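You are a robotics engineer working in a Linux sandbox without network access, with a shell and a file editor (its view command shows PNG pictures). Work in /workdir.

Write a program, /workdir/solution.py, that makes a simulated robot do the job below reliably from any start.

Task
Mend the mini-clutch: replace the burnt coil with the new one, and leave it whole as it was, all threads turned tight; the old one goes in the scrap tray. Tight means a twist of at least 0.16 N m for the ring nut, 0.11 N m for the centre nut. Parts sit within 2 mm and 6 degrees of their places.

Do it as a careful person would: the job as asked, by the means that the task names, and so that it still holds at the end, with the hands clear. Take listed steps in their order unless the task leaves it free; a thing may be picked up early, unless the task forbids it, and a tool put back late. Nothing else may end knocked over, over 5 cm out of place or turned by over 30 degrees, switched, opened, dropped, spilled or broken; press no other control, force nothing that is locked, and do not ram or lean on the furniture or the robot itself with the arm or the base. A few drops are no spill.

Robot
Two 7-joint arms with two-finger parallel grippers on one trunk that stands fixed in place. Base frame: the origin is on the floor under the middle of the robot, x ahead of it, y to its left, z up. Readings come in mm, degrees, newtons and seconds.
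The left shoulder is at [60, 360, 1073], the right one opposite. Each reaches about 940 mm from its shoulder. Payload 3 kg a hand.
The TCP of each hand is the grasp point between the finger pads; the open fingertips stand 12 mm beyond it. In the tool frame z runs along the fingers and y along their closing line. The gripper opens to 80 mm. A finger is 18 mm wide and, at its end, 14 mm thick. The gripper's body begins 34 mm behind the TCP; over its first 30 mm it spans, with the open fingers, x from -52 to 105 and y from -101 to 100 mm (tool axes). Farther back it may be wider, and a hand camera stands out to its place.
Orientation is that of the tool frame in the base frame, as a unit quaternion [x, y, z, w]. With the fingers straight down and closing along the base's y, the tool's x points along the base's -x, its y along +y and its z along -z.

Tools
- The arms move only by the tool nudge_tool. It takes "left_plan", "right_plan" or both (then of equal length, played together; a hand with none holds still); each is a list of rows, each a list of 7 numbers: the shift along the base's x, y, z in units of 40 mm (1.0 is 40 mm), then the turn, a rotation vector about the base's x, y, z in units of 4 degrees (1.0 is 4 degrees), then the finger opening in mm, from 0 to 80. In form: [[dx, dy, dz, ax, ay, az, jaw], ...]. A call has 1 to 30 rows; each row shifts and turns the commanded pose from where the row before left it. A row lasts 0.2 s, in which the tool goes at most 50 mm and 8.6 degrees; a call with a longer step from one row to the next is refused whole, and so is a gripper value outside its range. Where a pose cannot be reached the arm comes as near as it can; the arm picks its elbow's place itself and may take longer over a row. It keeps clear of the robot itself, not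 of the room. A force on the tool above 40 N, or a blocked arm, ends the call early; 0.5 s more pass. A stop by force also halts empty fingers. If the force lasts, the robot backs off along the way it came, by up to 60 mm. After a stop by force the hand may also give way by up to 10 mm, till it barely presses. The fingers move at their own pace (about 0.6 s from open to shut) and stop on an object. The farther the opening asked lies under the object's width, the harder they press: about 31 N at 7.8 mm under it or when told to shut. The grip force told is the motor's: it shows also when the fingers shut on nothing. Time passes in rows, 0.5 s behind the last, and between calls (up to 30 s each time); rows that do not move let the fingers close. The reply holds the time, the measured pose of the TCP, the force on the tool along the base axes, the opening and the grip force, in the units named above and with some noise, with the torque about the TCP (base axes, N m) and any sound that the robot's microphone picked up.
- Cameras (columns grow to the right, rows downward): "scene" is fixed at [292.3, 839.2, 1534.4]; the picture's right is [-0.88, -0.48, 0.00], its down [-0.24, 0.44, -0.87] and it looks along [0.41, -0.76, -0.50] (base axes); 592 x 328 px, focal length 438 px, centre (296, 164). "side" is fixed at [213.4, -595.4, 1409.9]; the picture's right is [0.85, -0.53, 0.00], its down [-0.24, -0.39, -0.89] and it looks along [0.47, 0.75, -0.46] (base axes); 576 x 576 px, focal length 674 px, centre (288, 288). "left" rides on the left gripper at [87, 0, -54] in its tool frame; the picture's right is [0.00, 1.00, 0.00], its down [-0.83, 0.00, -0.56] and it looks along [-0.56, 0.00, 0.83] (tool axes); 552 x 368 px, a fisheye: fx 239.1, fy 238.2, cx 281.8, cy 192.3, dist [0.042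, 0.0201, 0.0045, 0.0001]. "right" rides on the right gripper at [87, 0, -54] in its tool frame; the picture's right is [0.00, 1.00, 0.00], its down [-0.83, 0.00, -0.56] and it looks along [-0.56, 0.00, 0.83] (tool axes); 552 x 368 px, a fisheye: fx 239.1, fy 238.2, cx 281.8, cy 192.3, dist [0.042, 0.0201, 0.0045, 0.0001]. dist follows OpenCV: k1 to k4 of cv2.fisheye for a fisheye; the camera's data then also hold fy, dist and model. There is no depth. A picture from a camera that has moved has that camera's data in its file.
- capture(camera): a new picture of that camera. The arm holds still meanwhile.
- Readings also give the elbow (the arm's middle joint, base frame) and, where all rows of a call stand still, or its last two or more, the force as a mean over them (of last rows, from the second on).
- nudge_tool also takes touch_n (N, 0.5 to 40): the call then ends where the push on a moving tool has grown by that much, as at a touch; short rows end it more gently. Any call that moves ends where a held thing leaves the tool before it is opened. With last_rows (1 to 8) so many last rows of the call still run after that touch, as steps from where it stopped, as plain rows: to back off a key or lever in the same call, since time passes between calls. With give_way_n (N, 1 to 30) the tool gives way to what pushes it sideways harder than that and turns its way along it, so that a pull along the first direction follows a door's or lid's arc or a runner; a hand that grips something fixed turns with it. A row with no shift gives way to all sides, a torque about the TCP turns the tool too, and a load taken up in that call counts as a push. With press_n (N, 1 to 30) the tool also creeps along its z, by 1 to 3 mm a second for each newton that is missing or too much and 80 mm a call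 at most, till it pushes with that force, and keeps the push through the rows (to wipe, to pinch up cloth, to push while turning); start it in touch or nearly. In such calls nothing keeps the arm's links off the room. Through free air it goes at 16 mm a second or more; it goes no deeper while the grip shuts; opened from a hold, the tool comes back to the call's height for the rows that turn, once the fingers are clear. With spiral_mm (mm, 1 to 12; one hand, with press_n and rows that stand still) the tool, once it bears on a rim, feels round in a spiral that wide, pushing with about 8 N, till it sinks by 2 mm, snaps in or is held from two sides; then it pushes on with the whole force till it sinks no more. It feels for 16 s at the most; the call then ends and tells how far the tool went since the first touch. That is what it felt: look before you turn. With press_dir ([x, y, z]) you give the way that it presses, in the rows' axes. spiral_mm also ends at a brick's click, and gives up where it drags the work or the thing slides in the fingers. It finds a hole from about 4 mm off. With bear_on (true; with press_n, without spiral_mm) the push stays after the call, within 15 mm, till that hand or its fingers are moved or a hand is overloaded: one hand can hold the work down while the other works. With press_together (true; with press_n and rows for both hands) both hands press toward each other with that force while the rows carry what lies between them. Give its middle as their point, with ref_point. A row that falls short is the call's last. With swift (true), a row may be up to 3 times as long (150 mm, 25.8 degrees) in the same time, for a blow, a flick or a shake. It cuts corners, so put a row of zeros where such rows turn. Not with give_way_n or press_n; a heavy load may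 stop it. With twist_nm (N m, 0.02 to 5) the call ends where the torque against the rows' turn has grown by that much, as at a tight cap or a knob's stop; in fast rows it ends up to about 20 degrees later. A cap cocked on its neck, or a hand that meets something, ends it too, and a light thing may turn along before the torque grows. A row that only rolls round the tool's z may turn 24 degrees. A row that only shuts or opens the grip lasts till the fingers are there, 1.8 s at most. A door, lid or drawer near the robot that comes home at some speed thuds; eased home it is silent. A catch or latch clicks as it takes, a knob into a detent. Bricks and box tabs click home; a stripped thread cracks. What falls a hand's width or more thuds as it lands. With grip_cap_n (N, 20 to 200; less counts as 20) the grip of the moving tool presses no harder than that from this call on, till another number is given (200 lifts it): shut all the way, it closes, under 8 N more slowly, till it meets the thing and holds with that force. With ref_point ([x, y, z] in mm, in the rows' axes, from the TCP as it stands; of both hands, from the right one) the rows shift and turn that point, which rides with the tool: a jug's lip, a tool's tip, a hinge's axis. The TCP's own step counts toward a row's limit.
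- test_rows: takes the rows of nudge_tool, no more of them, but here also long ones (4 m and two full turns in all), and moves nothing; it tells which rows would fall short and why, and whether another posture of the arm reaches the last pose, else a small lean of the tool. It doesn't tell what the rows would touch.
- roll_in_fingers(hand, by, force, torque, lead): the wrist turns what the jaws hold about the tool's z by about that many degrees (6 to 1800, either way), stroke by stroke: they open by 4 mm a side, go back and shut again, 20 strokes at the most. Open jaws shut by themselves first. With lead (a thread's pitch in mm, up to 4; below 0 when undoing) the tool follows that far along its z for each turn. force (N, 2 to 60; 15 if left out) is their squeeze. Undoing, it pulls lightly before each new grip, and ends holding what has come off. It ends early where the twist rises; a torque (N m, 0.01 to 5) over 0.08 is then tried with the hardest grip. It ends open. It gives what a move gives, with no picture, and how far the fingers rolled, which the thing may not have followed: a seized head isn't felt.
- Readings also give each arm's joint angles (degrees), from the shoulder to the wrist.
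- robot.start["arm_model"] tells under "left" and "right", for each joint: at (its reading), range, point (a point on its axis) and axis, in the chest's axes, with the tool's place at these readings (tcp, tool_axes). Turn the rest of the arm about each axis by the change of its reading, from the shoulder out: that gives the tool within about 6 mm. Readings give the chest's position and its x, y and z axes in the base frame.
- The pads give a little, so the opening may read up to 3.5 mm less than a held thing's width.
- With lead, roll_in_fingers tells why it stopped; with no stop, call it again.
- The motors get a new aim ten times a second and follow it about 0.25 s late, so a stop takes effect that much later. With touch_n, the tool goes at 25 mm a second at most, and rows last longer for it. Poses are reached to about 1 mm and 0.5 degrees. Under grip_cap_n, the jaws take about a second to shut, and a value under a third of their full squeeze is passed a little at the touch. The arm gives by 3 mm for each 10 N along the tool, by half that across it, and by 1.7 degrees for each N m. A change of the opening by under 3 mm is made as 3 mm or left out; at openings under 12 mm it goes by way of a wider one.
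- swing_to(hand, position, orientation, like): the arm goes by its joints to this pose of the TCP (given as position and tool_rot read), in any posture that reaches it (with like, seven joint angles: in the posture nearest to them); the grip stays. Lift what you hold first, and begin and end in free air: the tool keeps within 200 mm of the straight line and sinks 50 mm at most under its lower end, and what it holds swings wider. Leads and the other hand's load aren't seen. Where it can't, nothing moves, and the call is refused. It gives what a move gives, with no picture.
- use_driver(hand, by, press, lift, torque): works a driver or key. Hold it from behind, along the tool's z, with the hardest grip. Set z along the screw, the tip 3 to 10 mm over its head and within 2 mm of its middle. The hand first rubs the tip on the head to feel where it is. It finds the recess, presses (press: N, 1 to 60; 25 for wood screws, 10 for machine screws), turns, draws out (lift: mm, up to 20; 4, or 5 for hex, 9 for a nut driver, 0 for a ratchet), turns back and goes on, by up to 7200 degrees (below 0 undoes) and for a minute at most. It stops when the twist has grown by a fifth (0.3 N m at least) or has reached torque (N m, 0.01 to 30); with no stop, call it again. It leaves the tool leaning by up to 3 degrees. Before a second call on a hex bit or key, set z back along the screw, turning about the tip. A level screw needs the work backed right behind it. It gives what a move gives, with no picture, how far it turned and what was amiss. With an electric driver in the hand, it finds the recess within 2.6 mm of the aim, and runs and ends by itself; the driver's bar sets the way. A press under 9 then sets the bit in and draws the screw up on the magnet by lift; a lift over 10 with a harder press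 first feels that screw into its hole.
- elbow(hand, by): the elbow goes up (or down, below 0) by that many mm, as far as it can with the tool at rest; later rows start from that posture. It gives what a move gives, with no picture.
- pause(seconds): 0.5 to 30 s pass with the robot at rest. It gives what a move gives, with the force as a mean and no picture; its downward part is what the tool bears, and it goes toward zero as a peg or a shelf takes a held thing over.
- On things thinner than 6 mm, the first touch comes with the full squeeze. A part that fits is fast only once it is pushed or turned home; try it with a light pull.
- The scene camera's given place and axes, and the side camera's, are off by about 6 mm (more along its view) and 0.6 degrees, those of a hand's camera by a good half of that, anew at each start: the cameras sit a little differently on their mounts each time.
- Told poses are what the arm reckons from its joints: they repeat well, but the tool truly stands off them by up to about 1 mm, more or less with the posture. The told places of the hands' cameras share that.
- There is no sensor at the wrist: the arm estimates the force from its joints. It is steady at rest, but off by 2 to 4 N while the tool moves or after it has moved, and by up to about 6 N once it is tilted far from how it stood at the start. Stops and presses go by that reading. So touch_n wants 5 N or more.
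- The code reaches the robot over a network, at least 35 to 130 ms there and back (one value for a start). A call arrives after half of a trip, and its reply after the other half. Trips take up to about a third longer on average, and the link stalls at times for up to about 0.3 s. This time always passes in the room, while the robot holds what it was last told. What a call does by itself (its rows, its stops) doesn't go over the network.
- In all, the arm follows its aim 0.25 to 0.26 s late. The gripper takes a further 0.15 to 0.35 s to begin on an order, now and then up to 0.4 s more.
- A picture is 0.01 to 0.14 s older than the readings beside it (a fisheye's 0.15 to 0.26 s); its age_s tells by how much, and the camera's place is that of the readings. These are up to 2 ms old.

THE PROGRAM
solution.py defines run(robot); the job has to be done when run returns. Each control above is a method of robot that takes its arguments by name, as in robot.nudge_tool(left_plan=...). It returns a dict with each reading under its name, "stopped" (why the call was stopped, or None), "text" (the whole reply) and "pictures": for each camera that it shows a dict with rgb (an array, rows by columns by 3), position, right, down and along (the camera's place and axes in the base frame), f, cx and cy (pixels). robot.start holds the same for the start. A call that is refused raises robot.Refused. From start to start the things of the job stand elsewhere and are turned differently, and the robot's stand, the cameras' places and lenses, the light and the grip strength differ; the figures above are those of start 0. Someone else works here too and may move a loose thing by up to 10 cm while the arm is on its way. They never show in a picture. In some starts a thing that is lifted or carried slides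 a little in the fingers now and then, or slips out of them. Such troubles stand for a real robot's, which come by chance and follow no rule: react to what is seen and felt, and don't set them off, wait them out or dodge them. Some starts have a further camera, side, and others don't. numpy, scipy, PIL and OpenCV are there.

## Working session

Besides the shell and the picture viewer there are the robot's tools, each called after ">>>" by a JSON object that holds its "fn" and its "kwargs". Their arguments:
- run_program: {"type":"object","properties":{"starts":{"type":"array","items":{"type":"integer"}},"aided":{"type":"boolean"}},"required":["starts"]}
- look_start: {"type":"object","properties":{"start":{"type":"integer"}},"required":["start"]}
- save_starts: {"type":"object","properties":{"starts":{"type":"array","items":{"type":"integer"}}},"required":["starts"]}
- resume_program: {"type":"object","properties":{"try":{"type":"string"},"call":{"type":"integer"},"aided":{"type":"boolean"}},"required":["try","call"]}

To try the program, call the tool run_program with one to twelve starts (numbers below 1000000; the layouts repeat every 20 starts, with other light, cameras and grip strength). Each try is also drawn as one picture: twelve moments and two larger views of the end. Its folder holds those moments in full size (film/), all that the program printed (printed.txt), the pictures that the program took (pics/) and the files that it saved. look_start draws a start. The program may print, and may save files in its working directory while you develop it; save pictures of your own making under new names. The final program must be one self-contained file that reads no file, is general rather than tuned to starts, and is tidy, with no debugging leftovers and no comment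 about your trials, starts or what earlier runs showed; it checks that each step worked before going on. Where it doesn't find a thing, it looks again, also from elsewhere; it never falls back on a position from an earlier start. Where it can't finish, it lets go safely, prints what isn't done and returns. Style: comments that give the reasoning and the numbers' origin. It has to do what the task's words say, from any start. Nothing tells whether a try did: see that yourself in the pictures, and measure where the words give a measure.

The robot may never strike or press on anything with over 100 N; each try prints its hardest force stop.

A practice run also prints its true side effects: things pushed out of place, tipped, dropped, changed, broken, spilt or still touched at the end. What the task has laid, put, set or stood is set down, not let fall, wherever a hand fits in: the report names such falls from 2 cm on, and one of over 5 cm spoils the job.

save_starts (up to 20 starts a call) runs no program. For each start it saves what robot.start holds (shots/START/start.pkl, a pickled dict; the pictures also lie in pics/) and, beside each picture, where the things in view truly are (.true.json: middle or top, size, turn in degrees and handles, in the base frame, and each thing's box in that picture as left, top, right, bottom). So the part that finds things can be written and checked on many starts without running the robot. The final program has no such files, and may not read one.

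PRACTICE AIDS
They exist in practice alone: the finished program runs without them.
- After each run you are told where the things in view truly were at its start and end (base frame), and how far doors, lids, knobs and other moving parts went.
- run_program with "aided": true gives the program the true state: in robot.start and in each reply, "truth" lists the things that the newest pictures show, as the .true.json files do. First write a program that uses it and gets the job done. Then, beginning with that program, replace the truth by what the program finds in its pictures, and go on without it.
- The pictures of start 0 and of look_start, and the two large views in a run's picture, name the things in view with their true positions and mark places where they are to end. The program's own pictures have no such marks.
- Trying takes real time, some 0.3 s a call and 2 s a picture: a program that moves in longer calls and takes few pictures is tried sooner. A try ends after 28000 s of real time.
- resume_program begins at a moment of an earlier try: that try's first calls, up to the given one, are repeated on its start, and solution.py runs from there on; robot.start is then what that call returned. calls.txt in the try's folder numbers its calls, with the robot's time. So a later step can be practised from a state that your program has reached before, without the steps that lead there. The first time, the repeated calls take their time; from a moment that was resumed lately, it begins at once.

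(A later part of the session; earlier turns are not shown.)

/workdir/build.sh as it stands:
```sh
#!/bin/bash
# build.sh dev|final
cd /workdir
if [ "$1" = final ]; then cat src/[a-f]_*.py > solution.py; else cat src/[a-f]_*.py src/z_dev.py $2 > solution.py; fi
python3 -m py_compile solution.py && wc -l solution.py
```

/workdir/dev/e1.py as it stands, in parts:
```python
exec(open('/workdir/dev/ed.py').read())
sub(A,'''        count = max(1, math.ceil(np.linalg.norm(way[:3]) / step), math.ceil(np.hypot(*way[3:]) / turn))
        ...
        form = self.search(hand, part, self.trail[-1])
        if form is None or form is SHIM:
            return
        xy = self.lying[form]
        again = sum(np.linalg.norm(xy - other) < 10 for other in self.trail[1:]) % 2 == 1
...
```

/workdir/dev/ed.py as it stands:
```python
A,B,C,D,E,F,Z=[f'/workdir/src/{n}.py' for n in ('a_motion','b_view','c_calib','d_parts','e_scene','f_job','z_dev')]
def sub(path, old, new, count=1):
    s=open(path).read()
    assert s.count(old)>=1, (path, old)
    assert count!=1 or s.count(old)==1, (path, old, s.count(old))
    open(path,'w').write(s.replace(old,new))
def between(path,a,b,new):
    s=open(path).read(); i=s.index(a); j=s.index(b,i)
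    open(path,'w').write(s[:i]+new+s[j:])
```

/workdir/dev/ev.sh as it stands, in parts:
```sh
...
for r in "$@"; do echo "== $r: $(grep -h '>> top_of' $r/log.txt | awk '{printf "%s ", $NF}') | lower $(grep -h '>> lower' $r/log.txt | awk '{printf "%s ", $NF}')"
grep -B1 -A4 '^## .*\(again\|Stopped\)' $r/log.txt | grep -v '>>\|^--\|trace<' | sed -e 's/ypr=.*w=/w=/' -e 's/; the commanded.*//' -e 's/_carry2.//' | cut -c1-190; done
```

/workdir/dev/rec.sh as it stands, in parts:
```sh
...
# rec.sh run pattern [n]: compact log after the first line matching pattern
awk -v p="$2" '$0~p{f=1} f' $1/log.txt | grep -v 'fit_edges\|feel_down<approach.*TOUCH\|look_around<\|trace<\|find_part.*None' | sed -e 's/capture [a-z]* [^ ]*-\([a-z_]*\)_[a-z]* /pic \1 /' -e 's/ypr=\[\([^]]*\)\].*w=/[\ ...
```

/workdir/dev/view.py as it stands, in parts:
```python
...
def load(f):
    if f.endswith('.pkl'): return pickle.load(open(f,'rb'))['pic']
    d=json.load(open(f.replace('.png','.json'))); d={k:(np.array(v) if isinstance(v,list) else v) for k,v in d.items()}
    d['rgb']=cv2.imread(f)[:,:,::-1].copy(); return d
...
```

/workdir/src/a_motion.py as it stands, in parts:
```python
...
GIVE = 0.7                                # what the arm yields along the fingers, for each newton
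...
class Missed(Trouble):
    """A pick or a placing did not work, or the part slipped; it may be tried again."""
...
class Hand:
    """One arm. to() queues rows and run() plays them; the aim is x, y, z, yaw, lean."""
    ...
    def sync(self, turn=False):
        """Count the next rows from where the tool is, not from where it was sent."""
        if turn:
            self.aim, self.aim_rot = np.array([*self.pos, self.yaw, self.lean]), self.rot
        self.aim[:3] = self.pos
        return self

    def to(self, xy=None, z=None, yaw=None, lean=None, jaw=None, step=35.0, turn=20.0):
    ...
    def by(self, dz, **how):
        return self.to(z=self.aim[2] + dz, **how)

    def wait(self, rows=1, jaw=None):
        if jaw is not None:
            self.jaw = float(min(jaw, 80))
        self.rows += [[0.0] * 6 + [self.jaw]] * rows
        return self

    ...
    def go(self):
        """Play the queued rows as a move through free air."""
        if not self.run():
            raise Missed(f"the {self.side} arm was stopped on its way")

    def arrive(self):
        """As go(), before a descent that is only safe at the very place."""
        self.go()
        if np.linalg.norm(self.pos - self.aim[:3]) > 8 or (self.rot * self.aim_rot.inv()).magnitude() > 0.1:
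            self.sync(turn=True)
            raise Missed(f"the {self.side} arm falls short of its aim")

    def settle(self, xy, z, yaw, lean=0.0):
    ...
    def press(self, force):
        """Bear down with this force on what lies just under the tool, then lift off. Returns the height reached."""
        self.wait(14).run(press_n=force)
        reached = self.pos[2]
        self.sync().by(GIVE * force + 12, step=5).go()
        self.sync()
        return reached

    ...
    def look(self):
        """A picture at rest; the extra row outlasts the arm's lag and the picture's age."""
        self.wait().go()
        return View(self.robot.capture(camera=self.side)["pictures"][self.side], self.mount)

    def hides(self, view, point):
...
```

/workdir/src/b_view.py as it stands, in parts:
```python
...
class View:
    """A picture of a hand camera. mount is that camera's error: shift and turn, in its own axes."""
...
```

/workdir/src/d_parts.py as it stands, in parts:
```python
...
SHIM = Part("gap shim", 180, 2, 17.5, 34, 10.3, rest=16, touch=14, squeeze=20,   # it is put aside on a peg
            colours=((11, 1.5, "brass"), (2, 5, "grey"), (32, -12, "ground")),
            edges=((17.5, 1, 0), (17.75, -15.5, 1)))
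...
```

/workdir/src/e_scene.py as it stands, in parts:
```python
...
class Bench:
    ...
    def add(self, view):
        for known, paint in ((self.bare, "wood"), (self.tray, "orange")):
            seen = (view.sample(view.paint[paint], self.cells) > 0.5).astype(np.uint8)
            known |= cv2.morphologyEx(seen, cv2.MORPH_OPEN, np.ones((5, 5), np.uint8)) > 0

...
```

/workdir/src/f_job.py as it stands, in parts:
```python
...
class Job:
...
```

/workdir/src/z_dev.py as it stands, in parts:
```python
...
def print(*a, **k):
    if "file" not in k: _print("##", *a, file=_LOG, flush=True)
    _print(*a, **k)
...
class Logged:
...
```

```bash
cd /workdir; grep -B16 -A14 -m1 '^## the left arm was stopped' runs/043_start11/log.txt | grep -v 'fit_edges' | cut -c1-330
```

```text
   >> grasp pulley ahead 0.75 w 50.7
308 t=605.3 pick_from_table<_carry2 pulley l n=4 d=[ 0.  0. 50.] jaw=0  p=[733.0, 236.6, 927.5] ypr=[14.9  0.3  0. ] F=[-1.3, 0.6, -7.3] T=0.02 w=50.7 g=33.8  
309 t=608.5 arrive<fit pulley l n=12 d=[ -14.3 -196.9  165. ] jaw=0  p=[719.0, 39.6, 1092.5] ypr=[15.2  0.1  0. ] F=[2.9, 1.9, -7.5] T=0.08 w=50.7 g=33.2  
310 t=609.5 settle<lower pulley l n=2 d=[ 0.  0. -4.] jaw=0  p=[719.4, 39.2, 1088.9] ypr=[15.1  0.1 -0.1] F=[3.0, 0.1, -5.0] T=0.19 w=50.7 g=33.1  
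311 t=610.5 settle<lower pulley l n=2 d=[-0.2  0.7 -1.1] jaw=0  p=[718.7, 40.0, 1087.8] ypr=[15.1  0.1 -0.1] F=[2.4, 0.6, -5.2] T=0.07 w=50.7 g=32.8  
312 t=611.5 settle<lower pulley l n=2 d=[ 0.5 -0.1 -1.5] jaw=0  p=[719.2, 40.3, 1086.0] ypr=[15.1  0.2 -0.1] F=[1.9, 0.9, -5.1] T=0.2 w=50.7 g=32.4  
313 t=612.5 settle<lower pulley l n=2 d=[-0.  -0.4  0.8] jaw=0  p=[719.4, 40.0, 1087.3] ypr=[15.2  0.1 -0.1] F=[1.3, 1.8, -6.2] T=0.23 w=50.7 g=33.1  
314 t=618.6 feel_down<lower pulley l n=27 d=[ -0.2  -0.1 -80. ] jaw=0 {'touch_n': 9} p=[718.7, 39.7, 1013.5] ypr=[15.2  0.1 -0.1] F=[0.8, -0.5, -2.8] T=0.22 w=50.7 g=32.6 TOUCH 
315 t=620.2 feel_down<lower pulley l n=4 d=[ 0.5  0.2 -6.2] jaw=0 {'touch_n': 9} p=[718.7, 39.7, 1013.5] ypr=[15.1  0.1 -0.1] F=[0.5, -0.5, -3.5] T=0.23 w=50.7 g=32.8 TOUCH 
   >> lower pulley above 0.2
316 t=621.4 release<fit pulley l n=1 d=[0. 0. 0.] jaw=65  p=[718.8, 39.7, 1013.7] ypr=[15.1  0.1 -0.1] F=[1.6, -0.1, 0.8] T=0.12 w=64.8 g=0.1  
317 t=623.6 arrive<top_of pulley l n=5 d=[ 1.2  0.4 21.1] jaw=36  p=[720.4, 40.2, 1034.8] ypr=[15.1 -0.3 -0. ] F=[1.7, 0.7, 0.2] T=0.11 w=35.7 g=0.1  
318 t=624.6 feel_down<top_of pulley l n=2 d=[ 0.  0. -6.] jaw=36 {'touch_n': 6} p=[720.2, 40.0, 1028.3] ypr=[15.1 -0.3 -0. ] F=[1.4, 2.0, 2.1] T=0.23 w=35.7 g=0.0  
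319 t=626.9 top_of<fit pulley l n=9 d=[  0.   0. -17.] jaw=36 {'touch_n': 6} p=[720.5, 40.0, 1020.1] ypr=[15.1 -0.3 -0. ] F=[0.3, 0.7, 0.4] T=0.25 w=35.7 g=0.1 TOUCH 
320 t=630.3 press<top_of pulley l n=14 d=[0. 0. 0.] jaw=36 {'press_n': 8} p=[720.5, 40.0, 1020.1] ypr=[15.1 -0.5 -0.1] F=[-0.9, 1.4, 7.9] T=0.25 w=35.9 g=0.2  
321 t=631.3 press<top_of pulley l n=4 d=[ 0.   0.  17.6] jaw=36  p=[720.1, 40.0, 1020.4] ypr=[15.1 -0.3 -0. ] F=[-0.1, 2.5, 1.4] T=0.21 w=35.7 g=0.0 stopped in row 3 (left hand): the force on the tool passed its limit at 40 N (the readings are from after the stop); the commanded pose is now the mea ['stops so far: 1, the hardest
## the left arm was stopped on its way; trying again
322 t=633.1 trace<_carry2 pulley l n=4 d=[0. 0. 0.] jaw=65  p=[720.1, 40.0, 1020.4] ypr=[15.1 -0.3 -0. ] F=[-0.3, 2.0, 0.6] T=0.18 w=64.8 g=0.0  ['stops so far: 1, the hardest at 40 N']
323 t=634.9 look_around<search pulley l n=6 d=[ 0.   0.  81.9] jaw=65  p=[720.4, 40.7, 1102.5] ypr=[ 0.2 -0.1  0.1] F=[2.0, -0.2, 1.5] T=0.19 w=64.8 g=0.2  ['stops so far: 1, the hardest at 40 N']
324 capture left _carry2-trace-search-look_around_pulley [('six-rib pulley', [720.0, 40.0, 992.0], -90.0, 0)]
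   >> find_part pulley None
325 t=636.9 look_around<search pulley l n=6 d=[ 0. 90.  0.] jaw=65  p=[720.4, 130.5, 1102.0] ypr=[ 0.2 -0.   0.1] F=[-0.4, 1.6, 0.9] T=0.11 w=64.8 g=0.1  ['stops so far: 1, the hardest at 40 N']
326 capture left _carry2-trace-search-look_around_pulley [('six-rib pulley', [720.0, 40.0, 992.0], -90.0, 0)]
   >> find_part pulley None
327 t=639.1 look_around<search pulley l n=7 d=[-70. -90.   0.] jaw=65  p=[650.0, 40.2, 1102.2] ypr=[ 0.2 -0.1  0.1] F=[3.7, 2.3, 0.1] T=-0.01 w=64.8 g=0.0  ['stops so far: 1, the hardest at 40 N']
328 capture left _carry2-trace-search-look_around_pulley [('six-rib pulley', [720.0, 40.0, 992.0], -90.0, 0)]
   >> find_part pulley None
329 t=641.2 look_around<search pulley l n=7 d=[ 70. -90.   0.] jaw=65  p=[713.8, -41.6, 1101.8] ypr=[-0.3  0.   0.3] F=[0.7, 0.3, 1.1] T=0.13 w=64.8 g=0.1  ['left hand out of reach, approached as far as the arm can: row 5 (row 5: the arm is stretched; short by 10.0 mm and 0.0 degrees)', 'stops so far: 1, the hardest at 40 N']
330 capture left _carry2-trace-search-look_around_pulley [('six-rib pulley', [720.0, 40.0, 992.0], -90.0, 0)]
   >> find_part pulley None
```

```bash
cd /workdir && grep -B9 -A8 -m1 '^## the clutch plate slipped' runs/043_start50/log.txt | grep -v 'fit_edges' | cut -c1-420
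```

```text
130 t=254.3 arrive<pick_from_shaft clutchplate l n=11 d=[  -1.5 -307.6    0. ] jaw=26  p=[719.8, 89.9, 1102.3] ypr=[-0.3 -0.1  0.2] F=[-0.9, -0.1, 1.8] T=-0.08 w=26.0 g=0.0  
131 t=256.9 settle<grasp clutchplate l n=6 d=[  0.    0.  -55.7] jaw=72  p=[719.9, 89.7, 1047.3] ypr=[-0.2 -0.1  0.2] F=[-1.0, -1.4, 0.8] T=0.03 w=71.4 g=0.0  
132 t=257.8 settle<grasp clutchplate l n=2 d=[ 0.4  0.2 -1.8] jaw=72  p=[719.8, 89.7, 1044.8] ypr=[-0.3 -0.1  0.2] F=[-0.6, -1.3, 1.5] T=-0.05 w=71.4 g=0.0  
133 t=258.8 settle<grasp clutchplate l n=2 d=[ 0.5  0.2 -0.8] jaw=72  p=[720.5, 89.9, 1044.3] ypr=[-0.3 -0.1  0.2] F=[-0.4, -0.9, 1.0] T=0.03 w=71.4 g=0.1  
134 t=260.7 feel_down<grasp clutchplate l n=7 d=[ -0.2   0.  -19.6] jaw=72 {'touch_n': 7} p=[720.4, 89.7, 1025.1] ypr=[-0.3 -0.1  0.2] F=[-1.0, -0.9, 2.3] T=-0.01 w=71.4 g=0.0  
135 t=262.5 shut<clasp clutchplate l n=2 d=[-0.1  0.2 -0.4] jaw=0 {'grip_cap_n': 200} p=[720.7, 90.0, 1024.0] ypr=[-0.3 -0.2  0.1] F=[-1.5, -1.2, 2.0] T=-0.03 w=57.8 g=33.0  
   >> grasp clutch plate ahead -0.4 w 57.8
136 t=264.5 pick_from_shaft<_carry2 clutchplate l n=7 d=[ 0.  0. 52.] jaw=0  p=[720.6, 90.6, 1075.9] ypr=[-0.3  0.   0.2] F=[-0.2, -1.0, -3.5] T=-0.05 w=57.8 g=33.3  
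137 t=266.5 arrive<set_down clutchplate l n=19 d=[ -40.1  307.6 -162. ] jaw=0  p=[702.6, 226.2, 1076.9] ypr=[-0.5  0.   0.5] F=[-0.9, -1.6, 0.7] T=-0.05 w=5.7 g=0.1 stopped in row 6 (left hand): the held thing left the tool; the commanded pose is now the measured one ['heard: thud']
## the clutch plate slipped out of the fingers; trying again
138 t=268.4 trace<_carry2 clutchplate l n=4 d=[0. 0. 0.] jaw=72  p=[702.8, 226.1, 1076.6] ypr=[-0.5  0.1  0.6] F=[-1.1, -1.4, 1.1] T=-0.02 w=71.4 g=0.0  ['heard: thud']
139 t=269.9 look_around<search clutchplate l n=5 d=[ 0.2 -0.1 25.8] jaw=72  p=[702.5, 226.0, 1102.9] ypr=[0.  0.1 0. ] F=[-0.8, -1.2, -0.5] T=-0.1 w=71.4 g=0.0  
140 capture left take_off-_carry2-trace-search-look_around_clutchplate [('clutch plate', [602.0, 989.0, 13.0], 176.0, 0)]
   >> find_part clutch plate None
141 t=271.8 look_around<search clutchplate l n=6 d=[ 0. 90.  0.] jaw=72  p=[703.1, 316.4, 1102.8] ypr=[-0.1  0.1 -0. ] F=[-1.8, -0.9, 0.1] T=-0.09 w=71.4 g=0.0  
142 capture left take_off-_carry2-trace-search-look_around_clutchplate [('clutch plate', [602.0, 989.0, 13.0], 176.0, 0)]
   >> find_part clutch plate None
143 t=273.9 look_around<search clutchplate l n=7 d=[-70. -90.   0.] jaw=72  p=[632.6, 226.3, 1103.2] ypr=[0.  0.  0.1] F=[-1.6, 0.0, 0.6] T=-0.03 w=71.4 g=0.0  
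```

```bash
cd /workdir && grep -A22 -m1 '^330 capture' runs/043_start11/log.txt | grep -v 'fit_edges\|find_part\|capture' | cut -c1-400; grep '^321 ' runs/043_start11/log.txt | cut -c150-900; echo; grep -B6 -A1 -m1 '^## the left arm was stopped' runs/043_start51/log.txt | cut -c1-260; python3 - <<'EOF'
import pickle,glob
for f in sorted(glob.glob('/workdir/runs/043_start11/c*.pkl')):
    n=int(f.split('/')[-1][1:4])
    if n in (31,33) or 295<n<345:
        d=pickle.load(open(f,'rb')); print(n,d['left_position'],d['left_joint angles'],d['left_elbow'])
d=pickle.load(open('/workdir/runs/043_start11/c000_start.pkl','rb'))
print([j['range'] for j in d['arm_model']['left']['joints']] if 'joints' in d['arm_model']['left'] else d['arm_model']['left'])
EOF
```

```text
331 t=643.4 look_around<search pulley l n=6 d=[50. 90.  0.] jaw=65  p=[761.7, 49.0, 1101.0] ypr=[ 0.2 -0.   0.1] F=[1.2, 0.5, 1.8] T=0.14 w=64.8 g=0.1  ['stops so far: 1, the hardest at 40 N']
333 t=646.5 look_around<search pulley l n=10 d=[-120.  200.    0.] jaw=65  p=[644.2, 248.5, 1101.6] ypr=[ 0.2 -0.   0.1] F=[0.0, -1.5, 0.2] T=0.1 w=64.8 g=0.0  ['stops so far: 1, the hardest at 40 N']
   >> search pulley None
335 t=649.2 arrive<pick_from_shaft pulley l n=9 d=[  69.8 -199.9    0. ] jaw=65  p=[713.9, 48.0, 1101.4] ypr=[ 0.2 -0.   0.1] F=[0.2, 1.2, -0.5] T=0.23 w=64.8 g=0.0  ['stops so far: 1, the hardest at 40 N']
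## the left arm falls short of its aim; trying again
336 t=650.6 trace<_carry2 pulley l n=4 d=[0. 0. 0.] jaw=65  p=[713.9, 47.9, 1101.5] ypr=[ 0.2 -0.   0.1] F=[0.3, 1.2, -0.6] T=0.23 w=64.8 g=0.1  ['stops so far: 1, the hardest at 40 N']
337 t=652.2 look_around<search pulley l n=5 d=[ 6.2 -8.   0.9] jaw=65  p=[720.0, 40.4, 1103.3] ypr=[-0.3 -0.1  0. ] F=[0.2, 4.2, -0.7] T=0.05 w=64.8 g=0.1  ['stops so far: 1, the hardest at 40 N']
339 t=654.2 look_around<search pulley l n=6 d=[ 0. 90.  0.] jaw=65  p=[719.7, 130.5, 1102.8] ypr=[-0.3 -0.1  0. ] F=[0.4, 1.5, 1.5] T=0.18 w=64.8 g=0.1  ['stops so far: 1, the hardest at 40 N']
341 t=656.4 look_around<search pulley l n=7 d=[-70. -90.   0.] jaw=65  p=[650.1, 39.9, 1102.5] ypr=[-0.2  0.   0. ] F=[2.1, 1.8, 0.6] T=0.18 w=64.8 g=0.0  ['stops so far: 1, the hardest at 40 N']
stopped in row 3 (left hand): the force on the tool passed its limit at 40 N (the readings are from after the stop); the commanded pose is now the mea ['stops so far: 1, the hardest at 40 N']

311 t=613.9 release<fit pulley l n=1 d=[0. 0. 0.] jaw=65  p=[719.6, 40.5, 1013.4] ypr=[14.7  0.2  0.1] F=[-0.2, 0.7, 0.1] T=-0.05 w=64.8 g=0.0  
312 t=616.0 arrive<top_of pulley l n=5 d=[ 0.4 -0.1 21.4] jaw=36  p=[720.3, 40.4, 1034.5] ypr=[14.7 -0.1 -0.2] F=[-0.4, 1.4, -1.7] T=-0.12 w=35.6 g=0.1  
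313 t=617.0 feel_down<top_of pulley l n=2 d=[ 0.  0. -6.] jaw=36 {'touch_n': 6} p=[719.9, 39.5, 1028.1] ypr=[14.7 -0.1 -0.2] F=[-0.3, 0.9, 0.3] T=-0.05 w=35.6 g=0.1  
314 t=619.2 top_of<fit pulley l n=9 d=[  0.   0. -17.] jaw=36 {'touch_n': 6} p=[719.8, 39.7, 1020.1] ypr=[14.7 -0.1 -0.2] F=[-0.7, 0.5, -0.5] T=-0.05 w=35.6 g=0.1 TOUCH 
315 t=622.5 press<top_of pulley l n=14 d=[0. 0. 0.] jaw=36 {'press_n': 8} p=[719.7, 39.7, 1020.0] ypr=[14.7 -0.2 -0.1] F=[-1.7, 1.0, 7.6] T=-0.03 w=35.6 g=0.1  
316 t=623.8 press<top_of pulley l n=5 d=[ 0.   0.  17.6] jaw=36  p=[719.4, 39.8, 1020.1] ypr=[14.7 -0.2 -0. ] F=[-0.8, 0.4, -0.7] T=0.0 w=35.6 g=0.0 stopped in row 4 (left hand): the force on the tool passed its limit at 40 N (the readings are from after the s
## the left arm was stopped on its way; trying again
317 t=625.6 trace<_carry2 pulley l n=4 d=[0. 0. 0.] jaw=65  p=[719.5, 39.8, 1020.5] ypr=[14.7 -0.2 -0.1] F=[-0.8, 0.4, -0.8] T=-0.02 w=64.8 g=0.0  ['stops so far: 1, the hardest at 40 N']
31 [718.1, 33.3, 1102.5] [18.0, 37.4, 13.9, 60.4, -8.6, 83.0, -59.7] [297.1, 261.7, 1275.1]
33 [718.1, 32.8, 1102.0] [25.7, 36.8, 1.2, 60.6, -0.7, 82.6, 26.8] [289.0, 248.0, 1276.9]
298 [734.6, 237.1, 915.6] [30.2, 36.0, -23.7, 93.5, 17.1, 54.3, 15.3] [289.9, 265.0, 1284.1]
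300 [733.6, 236.6, 915.9] [30.3, 35.8, -23.7, 93.8, 17.0, 54.2, 15.3] [289.0, 265.0, 1285.1]
324 [720.4, 40.7, 1102.5] [37.4, 37.6, -18.8, 60.9, 11.3, 83.1, 21.1] [278.9, 225.7, 1275.8]
326 [720.4, 130.5, 1102.0] [34.3, 28.7, -20.4, 75.6, 9.8, 77.4, 14.2] [257.9, 260.1, 1313.0]
328 [650.0, 40.2, 1102.2] [42.9, 22.1, -17.7, 85.0, 6.7, 74.0, 24.8] [218.0, 248.1, 1336.2]
330 [713.8, -41.6, 1101.8] [35.1, 55.9, -11.6, 27.8, 9.4, 96.8, 29.4] [321.0, 197.0, 1183.1]
332 [761.7, 49.0, 1101.0] [26.7, 57.6, -10.3, 24.8, 8.7, 98.0, 22.5] [344.0, 233.9, 1174.2]
334 [644.2, 248.5, 1101.6] [26.5, 7.2, -16.4, 105.2, 2.1, 67.9, 9.6] [176.0, 328.1, 1377.0]
338 [720.0, 40.4, 1103.3] [31.5, 36.6, -9.1, 61.2, 5.4, 82.5, 23.2] [283.0, 238.1, 1278.0]
340 [719.7, 130.5, 1102.8] [29.0, 27.6, -13.2, 76.0, 6.2, 77.0, 15.6] [259.0, 270.9, 1316.1]
342 [650.1, 39.9, 1102.5] [36.8, 21.6, -10.2, 84.8, 3.9, 74.0, 26.0] [221.9, 256.9, 1336.9]
344 [713.5, -42.2, 1102.4] [33.9, 55.7, -7.7, 27.9, 6.4, 96.6, 30.1] [321.1, 198.0, 1184.0]
{'at': [18.55, -1.13, 4.49, 92.07, 0.08, 89.08, 23.03], 'range': [[-164.0, 164.0], [-99.0, 99.0], [-164.0, 164.0], [6.0, 174.0], [-164.0, 164.0], [-33.0, 179.0], [-209.0, 119.0]], 'point': [[60.0, 360.0, 0.0], [60.0, 360.0, 0.0], [54.1, 362.0, 315.9], [130.0, 329.7, 317.6], [484.5, 178.8, 393.7], [484.5, 178.8, 393.7], [565.5, 144.4, 286.7]], 'axis': [[0.0, 0.0, -1.0], [0.3181, 0.9481, 0.0], [0.0187, -0.0063, -0.9998], [0.3914, 0.9202, 0.0015], [-0.9201, 0.3913, 0.0165], [0.3914, 0.9202, 0.0001], [0.0003, -0.0002, 1.0]], 'slides': [False, False, False, False, False, False, False], 'tcp': [565.5, 144.4, 186.7], 'tool_axes': [[-1.0, 0.0002, 0.0003], [0.0002, 1.0, 0.0002], [-0.0003, 0.0002, -1.0]]}
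```

```bash
cd /workdir && cat > dev/x1.py <<'EOF'
def run(robot):
    r = Logged(robot); h = Hand(r, "left"); h.jaw = 36
    for k in range(12):
        ok = h.by(2).run()
        print(k, ok, h.pos, h.reply["left_force"], h.reply["left_wrist_torque"], h.reply["left_joint angles"], h.width)
        if not ok: print(h.reply["text"]); break
    for c in ("left", "scene"):
        cv2.imwrite(f"x_{c}.png", robot.capture(camera=c)["pictures"][c]["rgb"][..., ::-1])
EOF
./build.sh dev dev/x1.py; sed -n 318,323p runs/043_start11/calls.txt | cut -c1-250
```

```text
1326 solution.py
318 624.6 s nudge_tool
319 626.9 s nudge_tool
320 630.3 s nudge_tool
321 631.3 s nudge_tool
322 633.1 s nudge_tool
323 634.9 s nudge_tool
```

>>> {"fn": "resume_program", "kwargs": {"try": "043_start11", "call": 320, "aided": true}}

```text
start 11: the program ran to its end; ended at 634 s after 6 calls; force stops 1, the hardest at 40 N; side effects: none; picture: runs/044_start11/film.png
truly, at the start (base frame, mm): new coil middle [778.0, -170.0, 852.0], turned -81.0 degrees; six-rib pulley middle [720.0, 40.0, 992.0], turned -90.0 degrees; clutch plate middle [720.0, 40.0, 1013.0], turned -90.0 degrees; dust cap middle [720.0, 40.0, 1036.0], turned -90.0 degrees; burnt coil middle [705.0, 40.0, 982.0], turned -90.0 degrees; scrap top [615.0, -190.0, 844.0], turned -90.0 degrees
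truly, at the end (base frame, mm): new coil middle [706.0, 40.0, 982.0], turned -90.0 degrees; six-rib pulley middle [720.0, 40.0, 992.0], turned -90.0 degrees; gap shim middle [596.0, 105.0, 857.0], turned -89.0 degrees; clutch plate middle [680.0, 348.0, 853.0], turned -90.0 degrees; ring nut middle [635.0, 206.0, 845.0], turned 128.0 degrees; centre nut middle [580.0, 273.0, 845.0], turned 120.0 degrees; dust cap middle [585.0, 342.0, 849.0], turned -90.0 degrees; burnt coil middle [620.0, -192.0, 856.0], turned -100.0 degrees; scrap top [615.0, -190.0, 844.0], turned -90.0 degrees; leaflet middle [956.0, 154.0, 973.0], turned -86.0 degrees; scrap tray middle [615.0, -190.0, 855.0], turned -90.0 degrees
truly, parts that move: spare ring pliers grip turns from 0 (shut) to 9 (open) degrees: -0 at the start, -0 to -0 on the way, -0 at the end
0 True [ 720.4   40.1 1020.2] [0.1, 2.1, 6.3] [-0.07, -0.12, 0.19] [40.8, 38.6, -21.5, 72.4, 13.7, 71.2, 34.3] 35.7
1 True [ 720.4   40.1 1020.2] [0.1, 1.9, 4.3] [-0.1, -0.14, 0.23] [40.7, 38.6, -21.5, 72.3, 13.7, 71.3, 34.3] 35.7
2 True [ 720.2   40.2 1020.2] [0.4, 1.7, 0.7] [-0.07, -0.12, 0.2] [40.7, 38.6, -21.5, 72.4, 13.7, 71.3, 34.3] 35.7
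3 False [ 719.9   40.2 1020.2] [1.7, 1.6, 0.2] [-0.28, 0.11, 0.09] [40.8, 38.5, -21.5, 72.5, 13.7, 71.2, 34.3] 35.7
time: 633.5
left_position: [719.9, 40.2, 1020.2]
left_tool_rot: [-0.131, 0.991, 0.0, 0.003]
left_force: [1.7, 1.6, 0.2]
left_wrist_torque: [-0.28, 0.11, 0.09]
left_grip_width: 35.7
left_grasp_force: 0.0
left_joint angles: [40.8, 38.5, -21.5, 72.5, 13.7, 71.2, 34.3]
left_elbow: [273.9, 214.8, 1273.0]
right_position: [559.9, -319.8, 1132.2]
right_tool_rot: [0.926, 0.259, 0.263, -0.074]
right_force: [-0.1, 0.7, 0.7]
right_wrist_torque: [-0.24, -0.01, -0.01]
right_grip_width: 54.1
right_grasp_force: 0.0
right_joint angles: [43.4, -29.4, -39.9, 143.2, -7.1, 31.7, -203.4]
right_elbow: [24.1, -467.1, 1378.9]
left joints allow a turn about the tool's z of: [260.0, -90.0]
chest position: [0.1, -0.0, 1072.9]
chest axes: [[1.0, 0.0, 0.0], [0.0, 1.0, 0.0], [0.0, 0.0, 1.0]]
stops so far: 1, the hardest at 40 N
stopped in row 1 (left hand): the force on the tool passed its limit at 40 N (the readings are from after the stop); the commanded pose is now the measured one
```

```bash
cd /workdir && for r in runs/043_*; do echo -n "$r "; grep 'press<top_of pulley' $r/log.txt | head -1 | sed 's/.*ypr=\(\[[^]]*\]\).*/\1/'; done; cat > dev/x1.py <<'EOF'
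def run(robot):
    r = Logged(robot); h = Hand(r, "left"); h.jaw = 36
    for k in range(6):
        ok = h.sync().by(17, step=5).run()
        print(k, ok, h.pos, h.reply["left_force"], h.reply["left_wrist_torque"], h.width, h.reply["stopped"])
        if ok: break
        if k == 2: h.wait(jaw=40).run()
    for c in ("left",):
        cv2.imwrite(f"x_{c}.png", robot.capture(camera=c)["pictures"][c]["rgb"][..., ::-1])
EOF
./build.sh dev dev/x1.py
```

```text
runs/043_start11 [15.1 -0.5 -0.1]
runs/043_start27 [14.9  0.   0. ]
runs/043_start35 [-0.1 -0.2  0. ]
runs/043_start39 [15.4 -0.1 -0. ]
runs/043_start50 runs/043_start51 [14.7 -0.2 -0.1]
runs/043_start55 [44.9  0.   0. ]
runs/043_start57 [30.  0.  0.]
runs/043_start58 [15.1 -0.1 -0.2]
runs/043_start6 [14.9  0.  -0.1]
runs/043_start61 [14.9  0.1  0. ]
runs/043_start65 [15.1 -0.1 -0. ]
1327 solution.py
```

>>> {"fn": "resume_program", "kwargs": {"try": "043_start11", "call": 320, "aided": true}}

```text
start 11: the program ran to its end; ended at 632 s after 2 calls; force stops 0; side effects: none; picture: runs/045_start11/film.png
truly, at the start (base frame, mm): new coil middle [778.0, -170.0, 852.0], turned -81.0 degrees; six-rib pulley middle [720.0, 40.0, 992.0], turned -90.0 degrees; clutch plate middle [720.0, 40.0, 1013.0], turned -90.0 degrees; dust cap middle [720.0, 40.0, 1036.0], turned -90.0 degrees; burnt coil middle [705.0, 40.0, 982.0], turned -90.0 degrees; scrap top [615.0, -190.0, 844.0], turned -90.0 degrees
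truly, at the end (base frame, mm): new coil middle [706.0, 40.0, 982.0], turned -90.0 degrees; six-rib pulley middle [720.0, 40.0, 992.0], turned -90.0 degrees; gap shim middle [596.0, 105.0, 857.0], turned -89.0 degrees; clutch plate middle [680.0, 348.0, 853.0], turned -90.0 degrees; ring nut middle [635.0, 206.0, 845.0], turned 128.0 degrees; centre nut middle [580.0, 273.0, 845.0], turned 120.0 degrees; dust cap middle [585.0, 342.0, 849.0], turned -90.0 degrees; burnt coil middle [620.0, -192.0, 856.0], turned -100.0 degrees; scrap top [615.0, -190.0, 844.0], turned -90.0 degrees; leaflet middle [956.0, 154.0, 973.0], turned -86.0 degrees; scrap tray middle [615.0, -190.0, 855.0], turned -90.0 degrees
0 True [ 720.2   40.3 1031.1] [0.3, 1.6, -0.3] [0.05, -0.03, -0.08] 35.7 None
```

View /workdir/runs/044_start11/x_left.png

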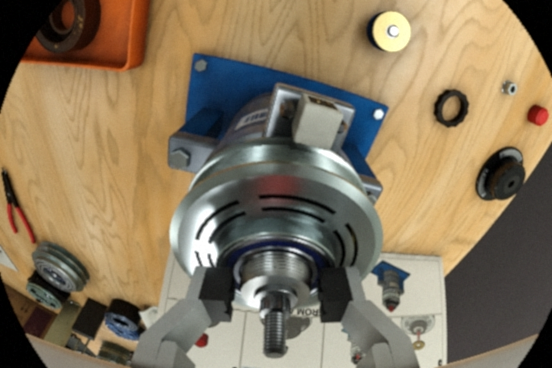

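```bash
cd /workdir && cat > dev/e2.py <<'EOF'
exec(open('/workdir/dev/ed.py').read())
sub(A,'''    def arrive(self):
        """As go(), before a descent that is only safe at the very place."""
        self.go()
        if np.linalg.norm(self.pos - self.aim[:3]) > 8 or (self.rot * self.aim_rot.inv()).magnitude() > 0.1:
            self.sync(turn=True)
            raise Missed(f"the {self.side} arm falls short of its aim")
''','''    def stray(self):
        """How far the tool is off its aim, a degree counting as a mm. The robot goes on from where it got to."""
        off = max(np.linalg.norm(self.pos - self.aim[:3]), math.degrees((self.rot * self.aim_rot.inv()).magnitude()))
        if off > 2.5:
            self.sync(turn=True)
        return off

    def arrive(self):
        """As go(), before a descent that is only safe at the very place."""
        goal = self.aim.copy()
        self.go()
        if self.stray() > 2.5:   # a pose on the way may have been out of reach
            self.to(goal[:2], *goal[2:]).go()
        if self.stray() > 7:
            raise Missed(f"the {self.side} arm falls short of its aim")
''')
sub(A,'''        self.sync().by(GIVE * force + 12, step=5).go()
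''','''        if not self.sync().by(GIVE * force + 12, step=5).run():   # nothing is above the fingers, so try once more
            self.by(12, step=7).go()
''')
sub(A,'''        self.wait().go()
        return View(''','''        self.wait().go()
        self.stray()
        return View(''')
sub(F,'''        if form is None or form is SHIM:
            return
''','''        if form is None:   # the next search takes in this arm's whole side of the table
            self.trail.append(self.axis + [-90, 220 * hand.sign])
        if form is None or form is SHIM:
            return
''')
EOF
python3 dev/e2.py; ./build.sh dev; for r in runs/043_*; do echo "== $r: top $(grep -h '>> top_of' $r/log.txt | awk '{printf "%s ", $NF}') | lower $(grep -h '>> lower' $r/log.txt | awk '{printf "%s ", $NF}')"; done | cut -c1-200; grep -h -B1 '^## .*slipped' runs/043_*/log.txt | grep -v '^--' | sed -e 's/ypr=.*w=/w=/' -e 's/; the commanded pose is now the measured one//' -e 's/_carry2.//' | cut -c1-200; cat dev/tight.py | head -30
```

```text
1331 solution.py
== runs/043_start11: top 0.12 -0.5 0.13  | lower -0.6 -0.4 -0.1 -0.1 0.4 -0.2 -0.2 -0.5 0.2 
== runs/043_start27: top -0.52 -0.4 0.13 -0.4 0.0 -0.4 -0.2 -0.3  | lower 0.5 -0.5 -0.1 -0.5 3.5 -0.2 0.7 1.2 -0.4 0.1 0.3 0.2 2.3 0.9 
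== runs/043_start35: top -0.73 -0.6 0.23 -0.5 0.1 -0.3 -0.1 -0.3  | lower 0.1 -0.7 2.4 -1.2 -0.2 0.8 -0.6 0.0 -0.1 0.4 -0.8 -0.3 0.1 -0.6 
== runs/043_start39: top -0.48 -0.5 9.1 0.33 -0.5 0.1 -0.3 0.0 -0.4  | lower 0.1 -1.3 -0.9 -0.7 1.5 0.8 0.5 -1.3 -0.1 4.1 0.0 3.4 -0.7 0.1 
== runs/043_start50: top -0.53  | lower -0.2 0.0 
== runs/043_start51: top -0.34 -0.3 0.43  | lower -0.2 0.3 -0.3 -0.3 -0.4 -0.1 2.8 -0.0 -0.1 
== runs/043_start55: top 0.26 -0.7 -0.27 -0.7 -0.1 -0.9 -0.3 -0.6  | lower 0.1 0.1 -0.6 -0.3 0.1 -0.5 0.5 -0.3 0.6 0.3 1.2 0.3 0.2 0.4 
== runs/043_start57: top -0.58 -0.4 0.33 -0.6 0.1 -0.5 -0.1 -0.3  | lower -0.4 -0.3 -0.8 -0.1 0.3 -0.2 -0.5 -0.6 -0.1 -0.1 0.5 -0.0 0.4 0.6 
== runs/043_start58: top 0.43 -0.6 0.23 -0.6 0.1 -0.4 -0.2 -0.1  | lower -0.0 -0.6 -1.2 -0.6 2.7 0.7 -0.2 -0.7 0.7 0.1 0.5 0.3 -0.3 -0.3 
== runs/043_start6: top -0.32 -0.5 0.23 -0.7 0.1 -0.4 0.2 -0.1  | lower -0.2 -0.6 -0.1 -0.4 -0.5 0.7 0.2 2.4 0.0 0.1 0.3 0.4 -0.2 -0.1 
== runs/043_start61: top -0.33 -0.6 -0.77 -0.5 0.1 -0.2 -0.2 -0.3  | lower -0.3 1.6 -1.4 0.1 -0.2 1.0 1.0 -0.5 0.2 0.6 1.1 0.1 0.3 0.1 
== runs/043_start65: top -0.45 -0.7 -0.37 -0.8 -0.1 -0.7 -0.4 -0.3  | lower 0.1 0.3 -0.9 -0.0 -0.3 0.7 2.9 -0.2 -0.5 0.2 0.2 -0.4 -0.3 -0.3 
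72 t=129.6 arrive<set_down dustcap l n=21 d=[-133.4  298.8 -162. ] jaw=0  p=[640.8, 319.9, 955.9] w=0.0 g=23.0 stopped in row 15 (left hand): the held thing left the tool ['heard: thud']
## the dust cap slipped out of the fingers; trying again
207 t=436.1 arrive<set_down ringnut l n=10 d=[-86.8 162.6 -45.8] jaw=0  p=[719.9, 89.9, 1068.4] w=30.8 g=0.2 stopped in row 1 (left hand): the held thing left the tool 
## the ring nut slipped out of the fingers; trying again
137 t=266.5 arrive<set_down clutchplate l n=19 d=[ -40.1  307.6 -162. ] jaw=0  p=[702.6, 226.2, 1076.9] w=5.7 g=0.1 stopped in row 6 (left hand): the held thing left the tool ['heard: thud']
## the clutch plate slipped out of the fingers; trying again
211 t=431.1 settle<lower ringnut l n=8 d=[   0.     0.  -125.2] jaw=0  p=[633.9, 204.7, 898.5] w=0.0 g=19.7 stopped in row 7 (left hand): the held thing left the tool 
## the ring nut slipped out of the fingers; trying again
252 t=494.7 arrive<set_down pulley l n=11 d=[ 13.9 198.  -69. ] jaw=0  p=[731.3, 204.8, 1053.5] w=6.8 g=0.1 stopped in row 9 (left hand): the held thing left the tool ['heard: thud']
## the pulley slipped out of the fingers; trying again
325 t=610.2 pick_from_table<newcoil r n=4 d=[ 0.  0. 50.] jaw=0  p=[790.6, -195.0, 911.7] w=0.0 g=27.5 stopped in row 4 (right hand): the held thing left the tool 
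## the new coil slipped out of the fingers; trying again
326 t=647.9 arrive<fit pulley l n=12 d=[  -9.  -195.8  165. ] jaw=0  p=[726.1, 234.5, 1094.1] w=8.7 g=0.0 stopped in row 8 (left hand): the held thing left the tool ['heard: thud']
## the pulley slipped out of the fingers; trying again
372 t=728.9 pick_from_table<ringnut l n=4 d=[ 0.  0. 50.] jaw=0  p=[629.4, 255.0, 905.3] w=0.0 g=22.9 stopped in row 4 (left hand): the held thing left the tool 
## the ring nut slipped out of the fingers; trying again
339 t=655.4 pick_from_table<ringnut l n=4 d=[ 0.  0. 50.] jaw=0  p=[633.3, 352.2, 905.5] w=30.7 g=0.1 stopped in row 4 (left hand): the held thing left the tool 
## the ring nut slipped out of the fingers; trying again
359 t=685.1 pick_from_table<ringnut l n=4 d=[ 0.  0. 50.] jaw=0  p=[627.9, 352.7, 905.3] w=25.1 g=0.0 stopped in row 4 (left hand): the held thing left the tool 
## the ring nut slipped out of the fingers; trying again
134 t=279.9 arrive<set_down clutchplate l n=19 d=[ -42.4  307.  -162. ] jaw=0  p=[691.8, 294.4, 983.9] w=5.4 g=0.1 stopped in row 13 (left hand): the held thing left the tool ['heard: thud']
## the clutch plate slipped out of the fingers; trying again
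import re,sys,glob
for run in sys.argv[1:]:
    cur=[]
    for l in open(run+'/log.txt'):
        if ' tighten<' in l:
            m=re.search(r'T=(\S+) w=(\S+) g=(\S+)',l); cur.append(tuple(map(float,m.groups())))
        if '>> tighten' in l:
            idle=float(l.split()[-1])
            print(run[-7:],' '.join(l.split()[2:5]),'idle %.2f'%idle,'g',cur[0][2],' '.join('%d'%round(100*(t-idle)) for t,w,g in cur), '| w',' '.join('%.1f'%w for t,w,g in cur[-5:])); cur=[]
```

```bash
cd /workdir && cat > dev/slip2.py <<'EOF'

# experiment: let go of some parts once, close beside the compressor, to practise the recovery
_rng = None; _done = set(); _plan = None
_ferry = Job.ferry
def _ferry2(self, hand, xy, yaw):
    global _rng, _plan
    if _rng is None:
        _rng = np.random.default_rng(SEED + int(self.robot.start["pictures"]["left"]["rgb"].astype(int).sum()))
        _plan = {(n, ph) for n in WHICH for ph in (False, True) if _rng.random() < CHANCE}
        print("PLAN", sorted(_plan))
    part = hand.held; hand.go(); p = hand.aim[:3].copy()
    _ferry(self, hand, xy, yaw)
    key = (part.name, bool(np.linalg.norm(xy - self.axis) < 10))
    if key in _done or part.lean < 0 or key not in _plan: return hand
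    _done.add(key)
    rows = hand.rows; pos = p + 40 * np.cumsum(np.array(rows)[:, :3], 0)
    far = np.linalg.norm(pos[:, :2] - self.axis, axis=1)
    ok = [k for k in range(len(rows)) if NEAR < far[k] < FAR]
    if not ok: return hand
    k = _rng.choice(ok); jaw = min(80, part.width + 14)
    hand.rows = rows[:k + 1]
    for j in range(max(k - 2, 0), len(hand.rows)): hand.rows[j] = [*hand.rows[j][:6], jaw]
    hand.jaw = jaw; hand.held = None; hand.wait(4).run()
    hand.sync(turn=True)
    raise Missed(f"EXPERIMENT let go of the {part.name} ({'fit' if key[1] else 'off'}) at {far[k]:.0f}")
Job.ferry = _ferry2
WHICH = ("dust cap", "centre nut", "gap shim", "ring nut", "burnt coil"); CHANCE = 0.35; NEAR, FAR = 20, 150; SEED = 1
EOF
./build.sh dev dev/slip2.py
```

```text
1358 solution.py
```

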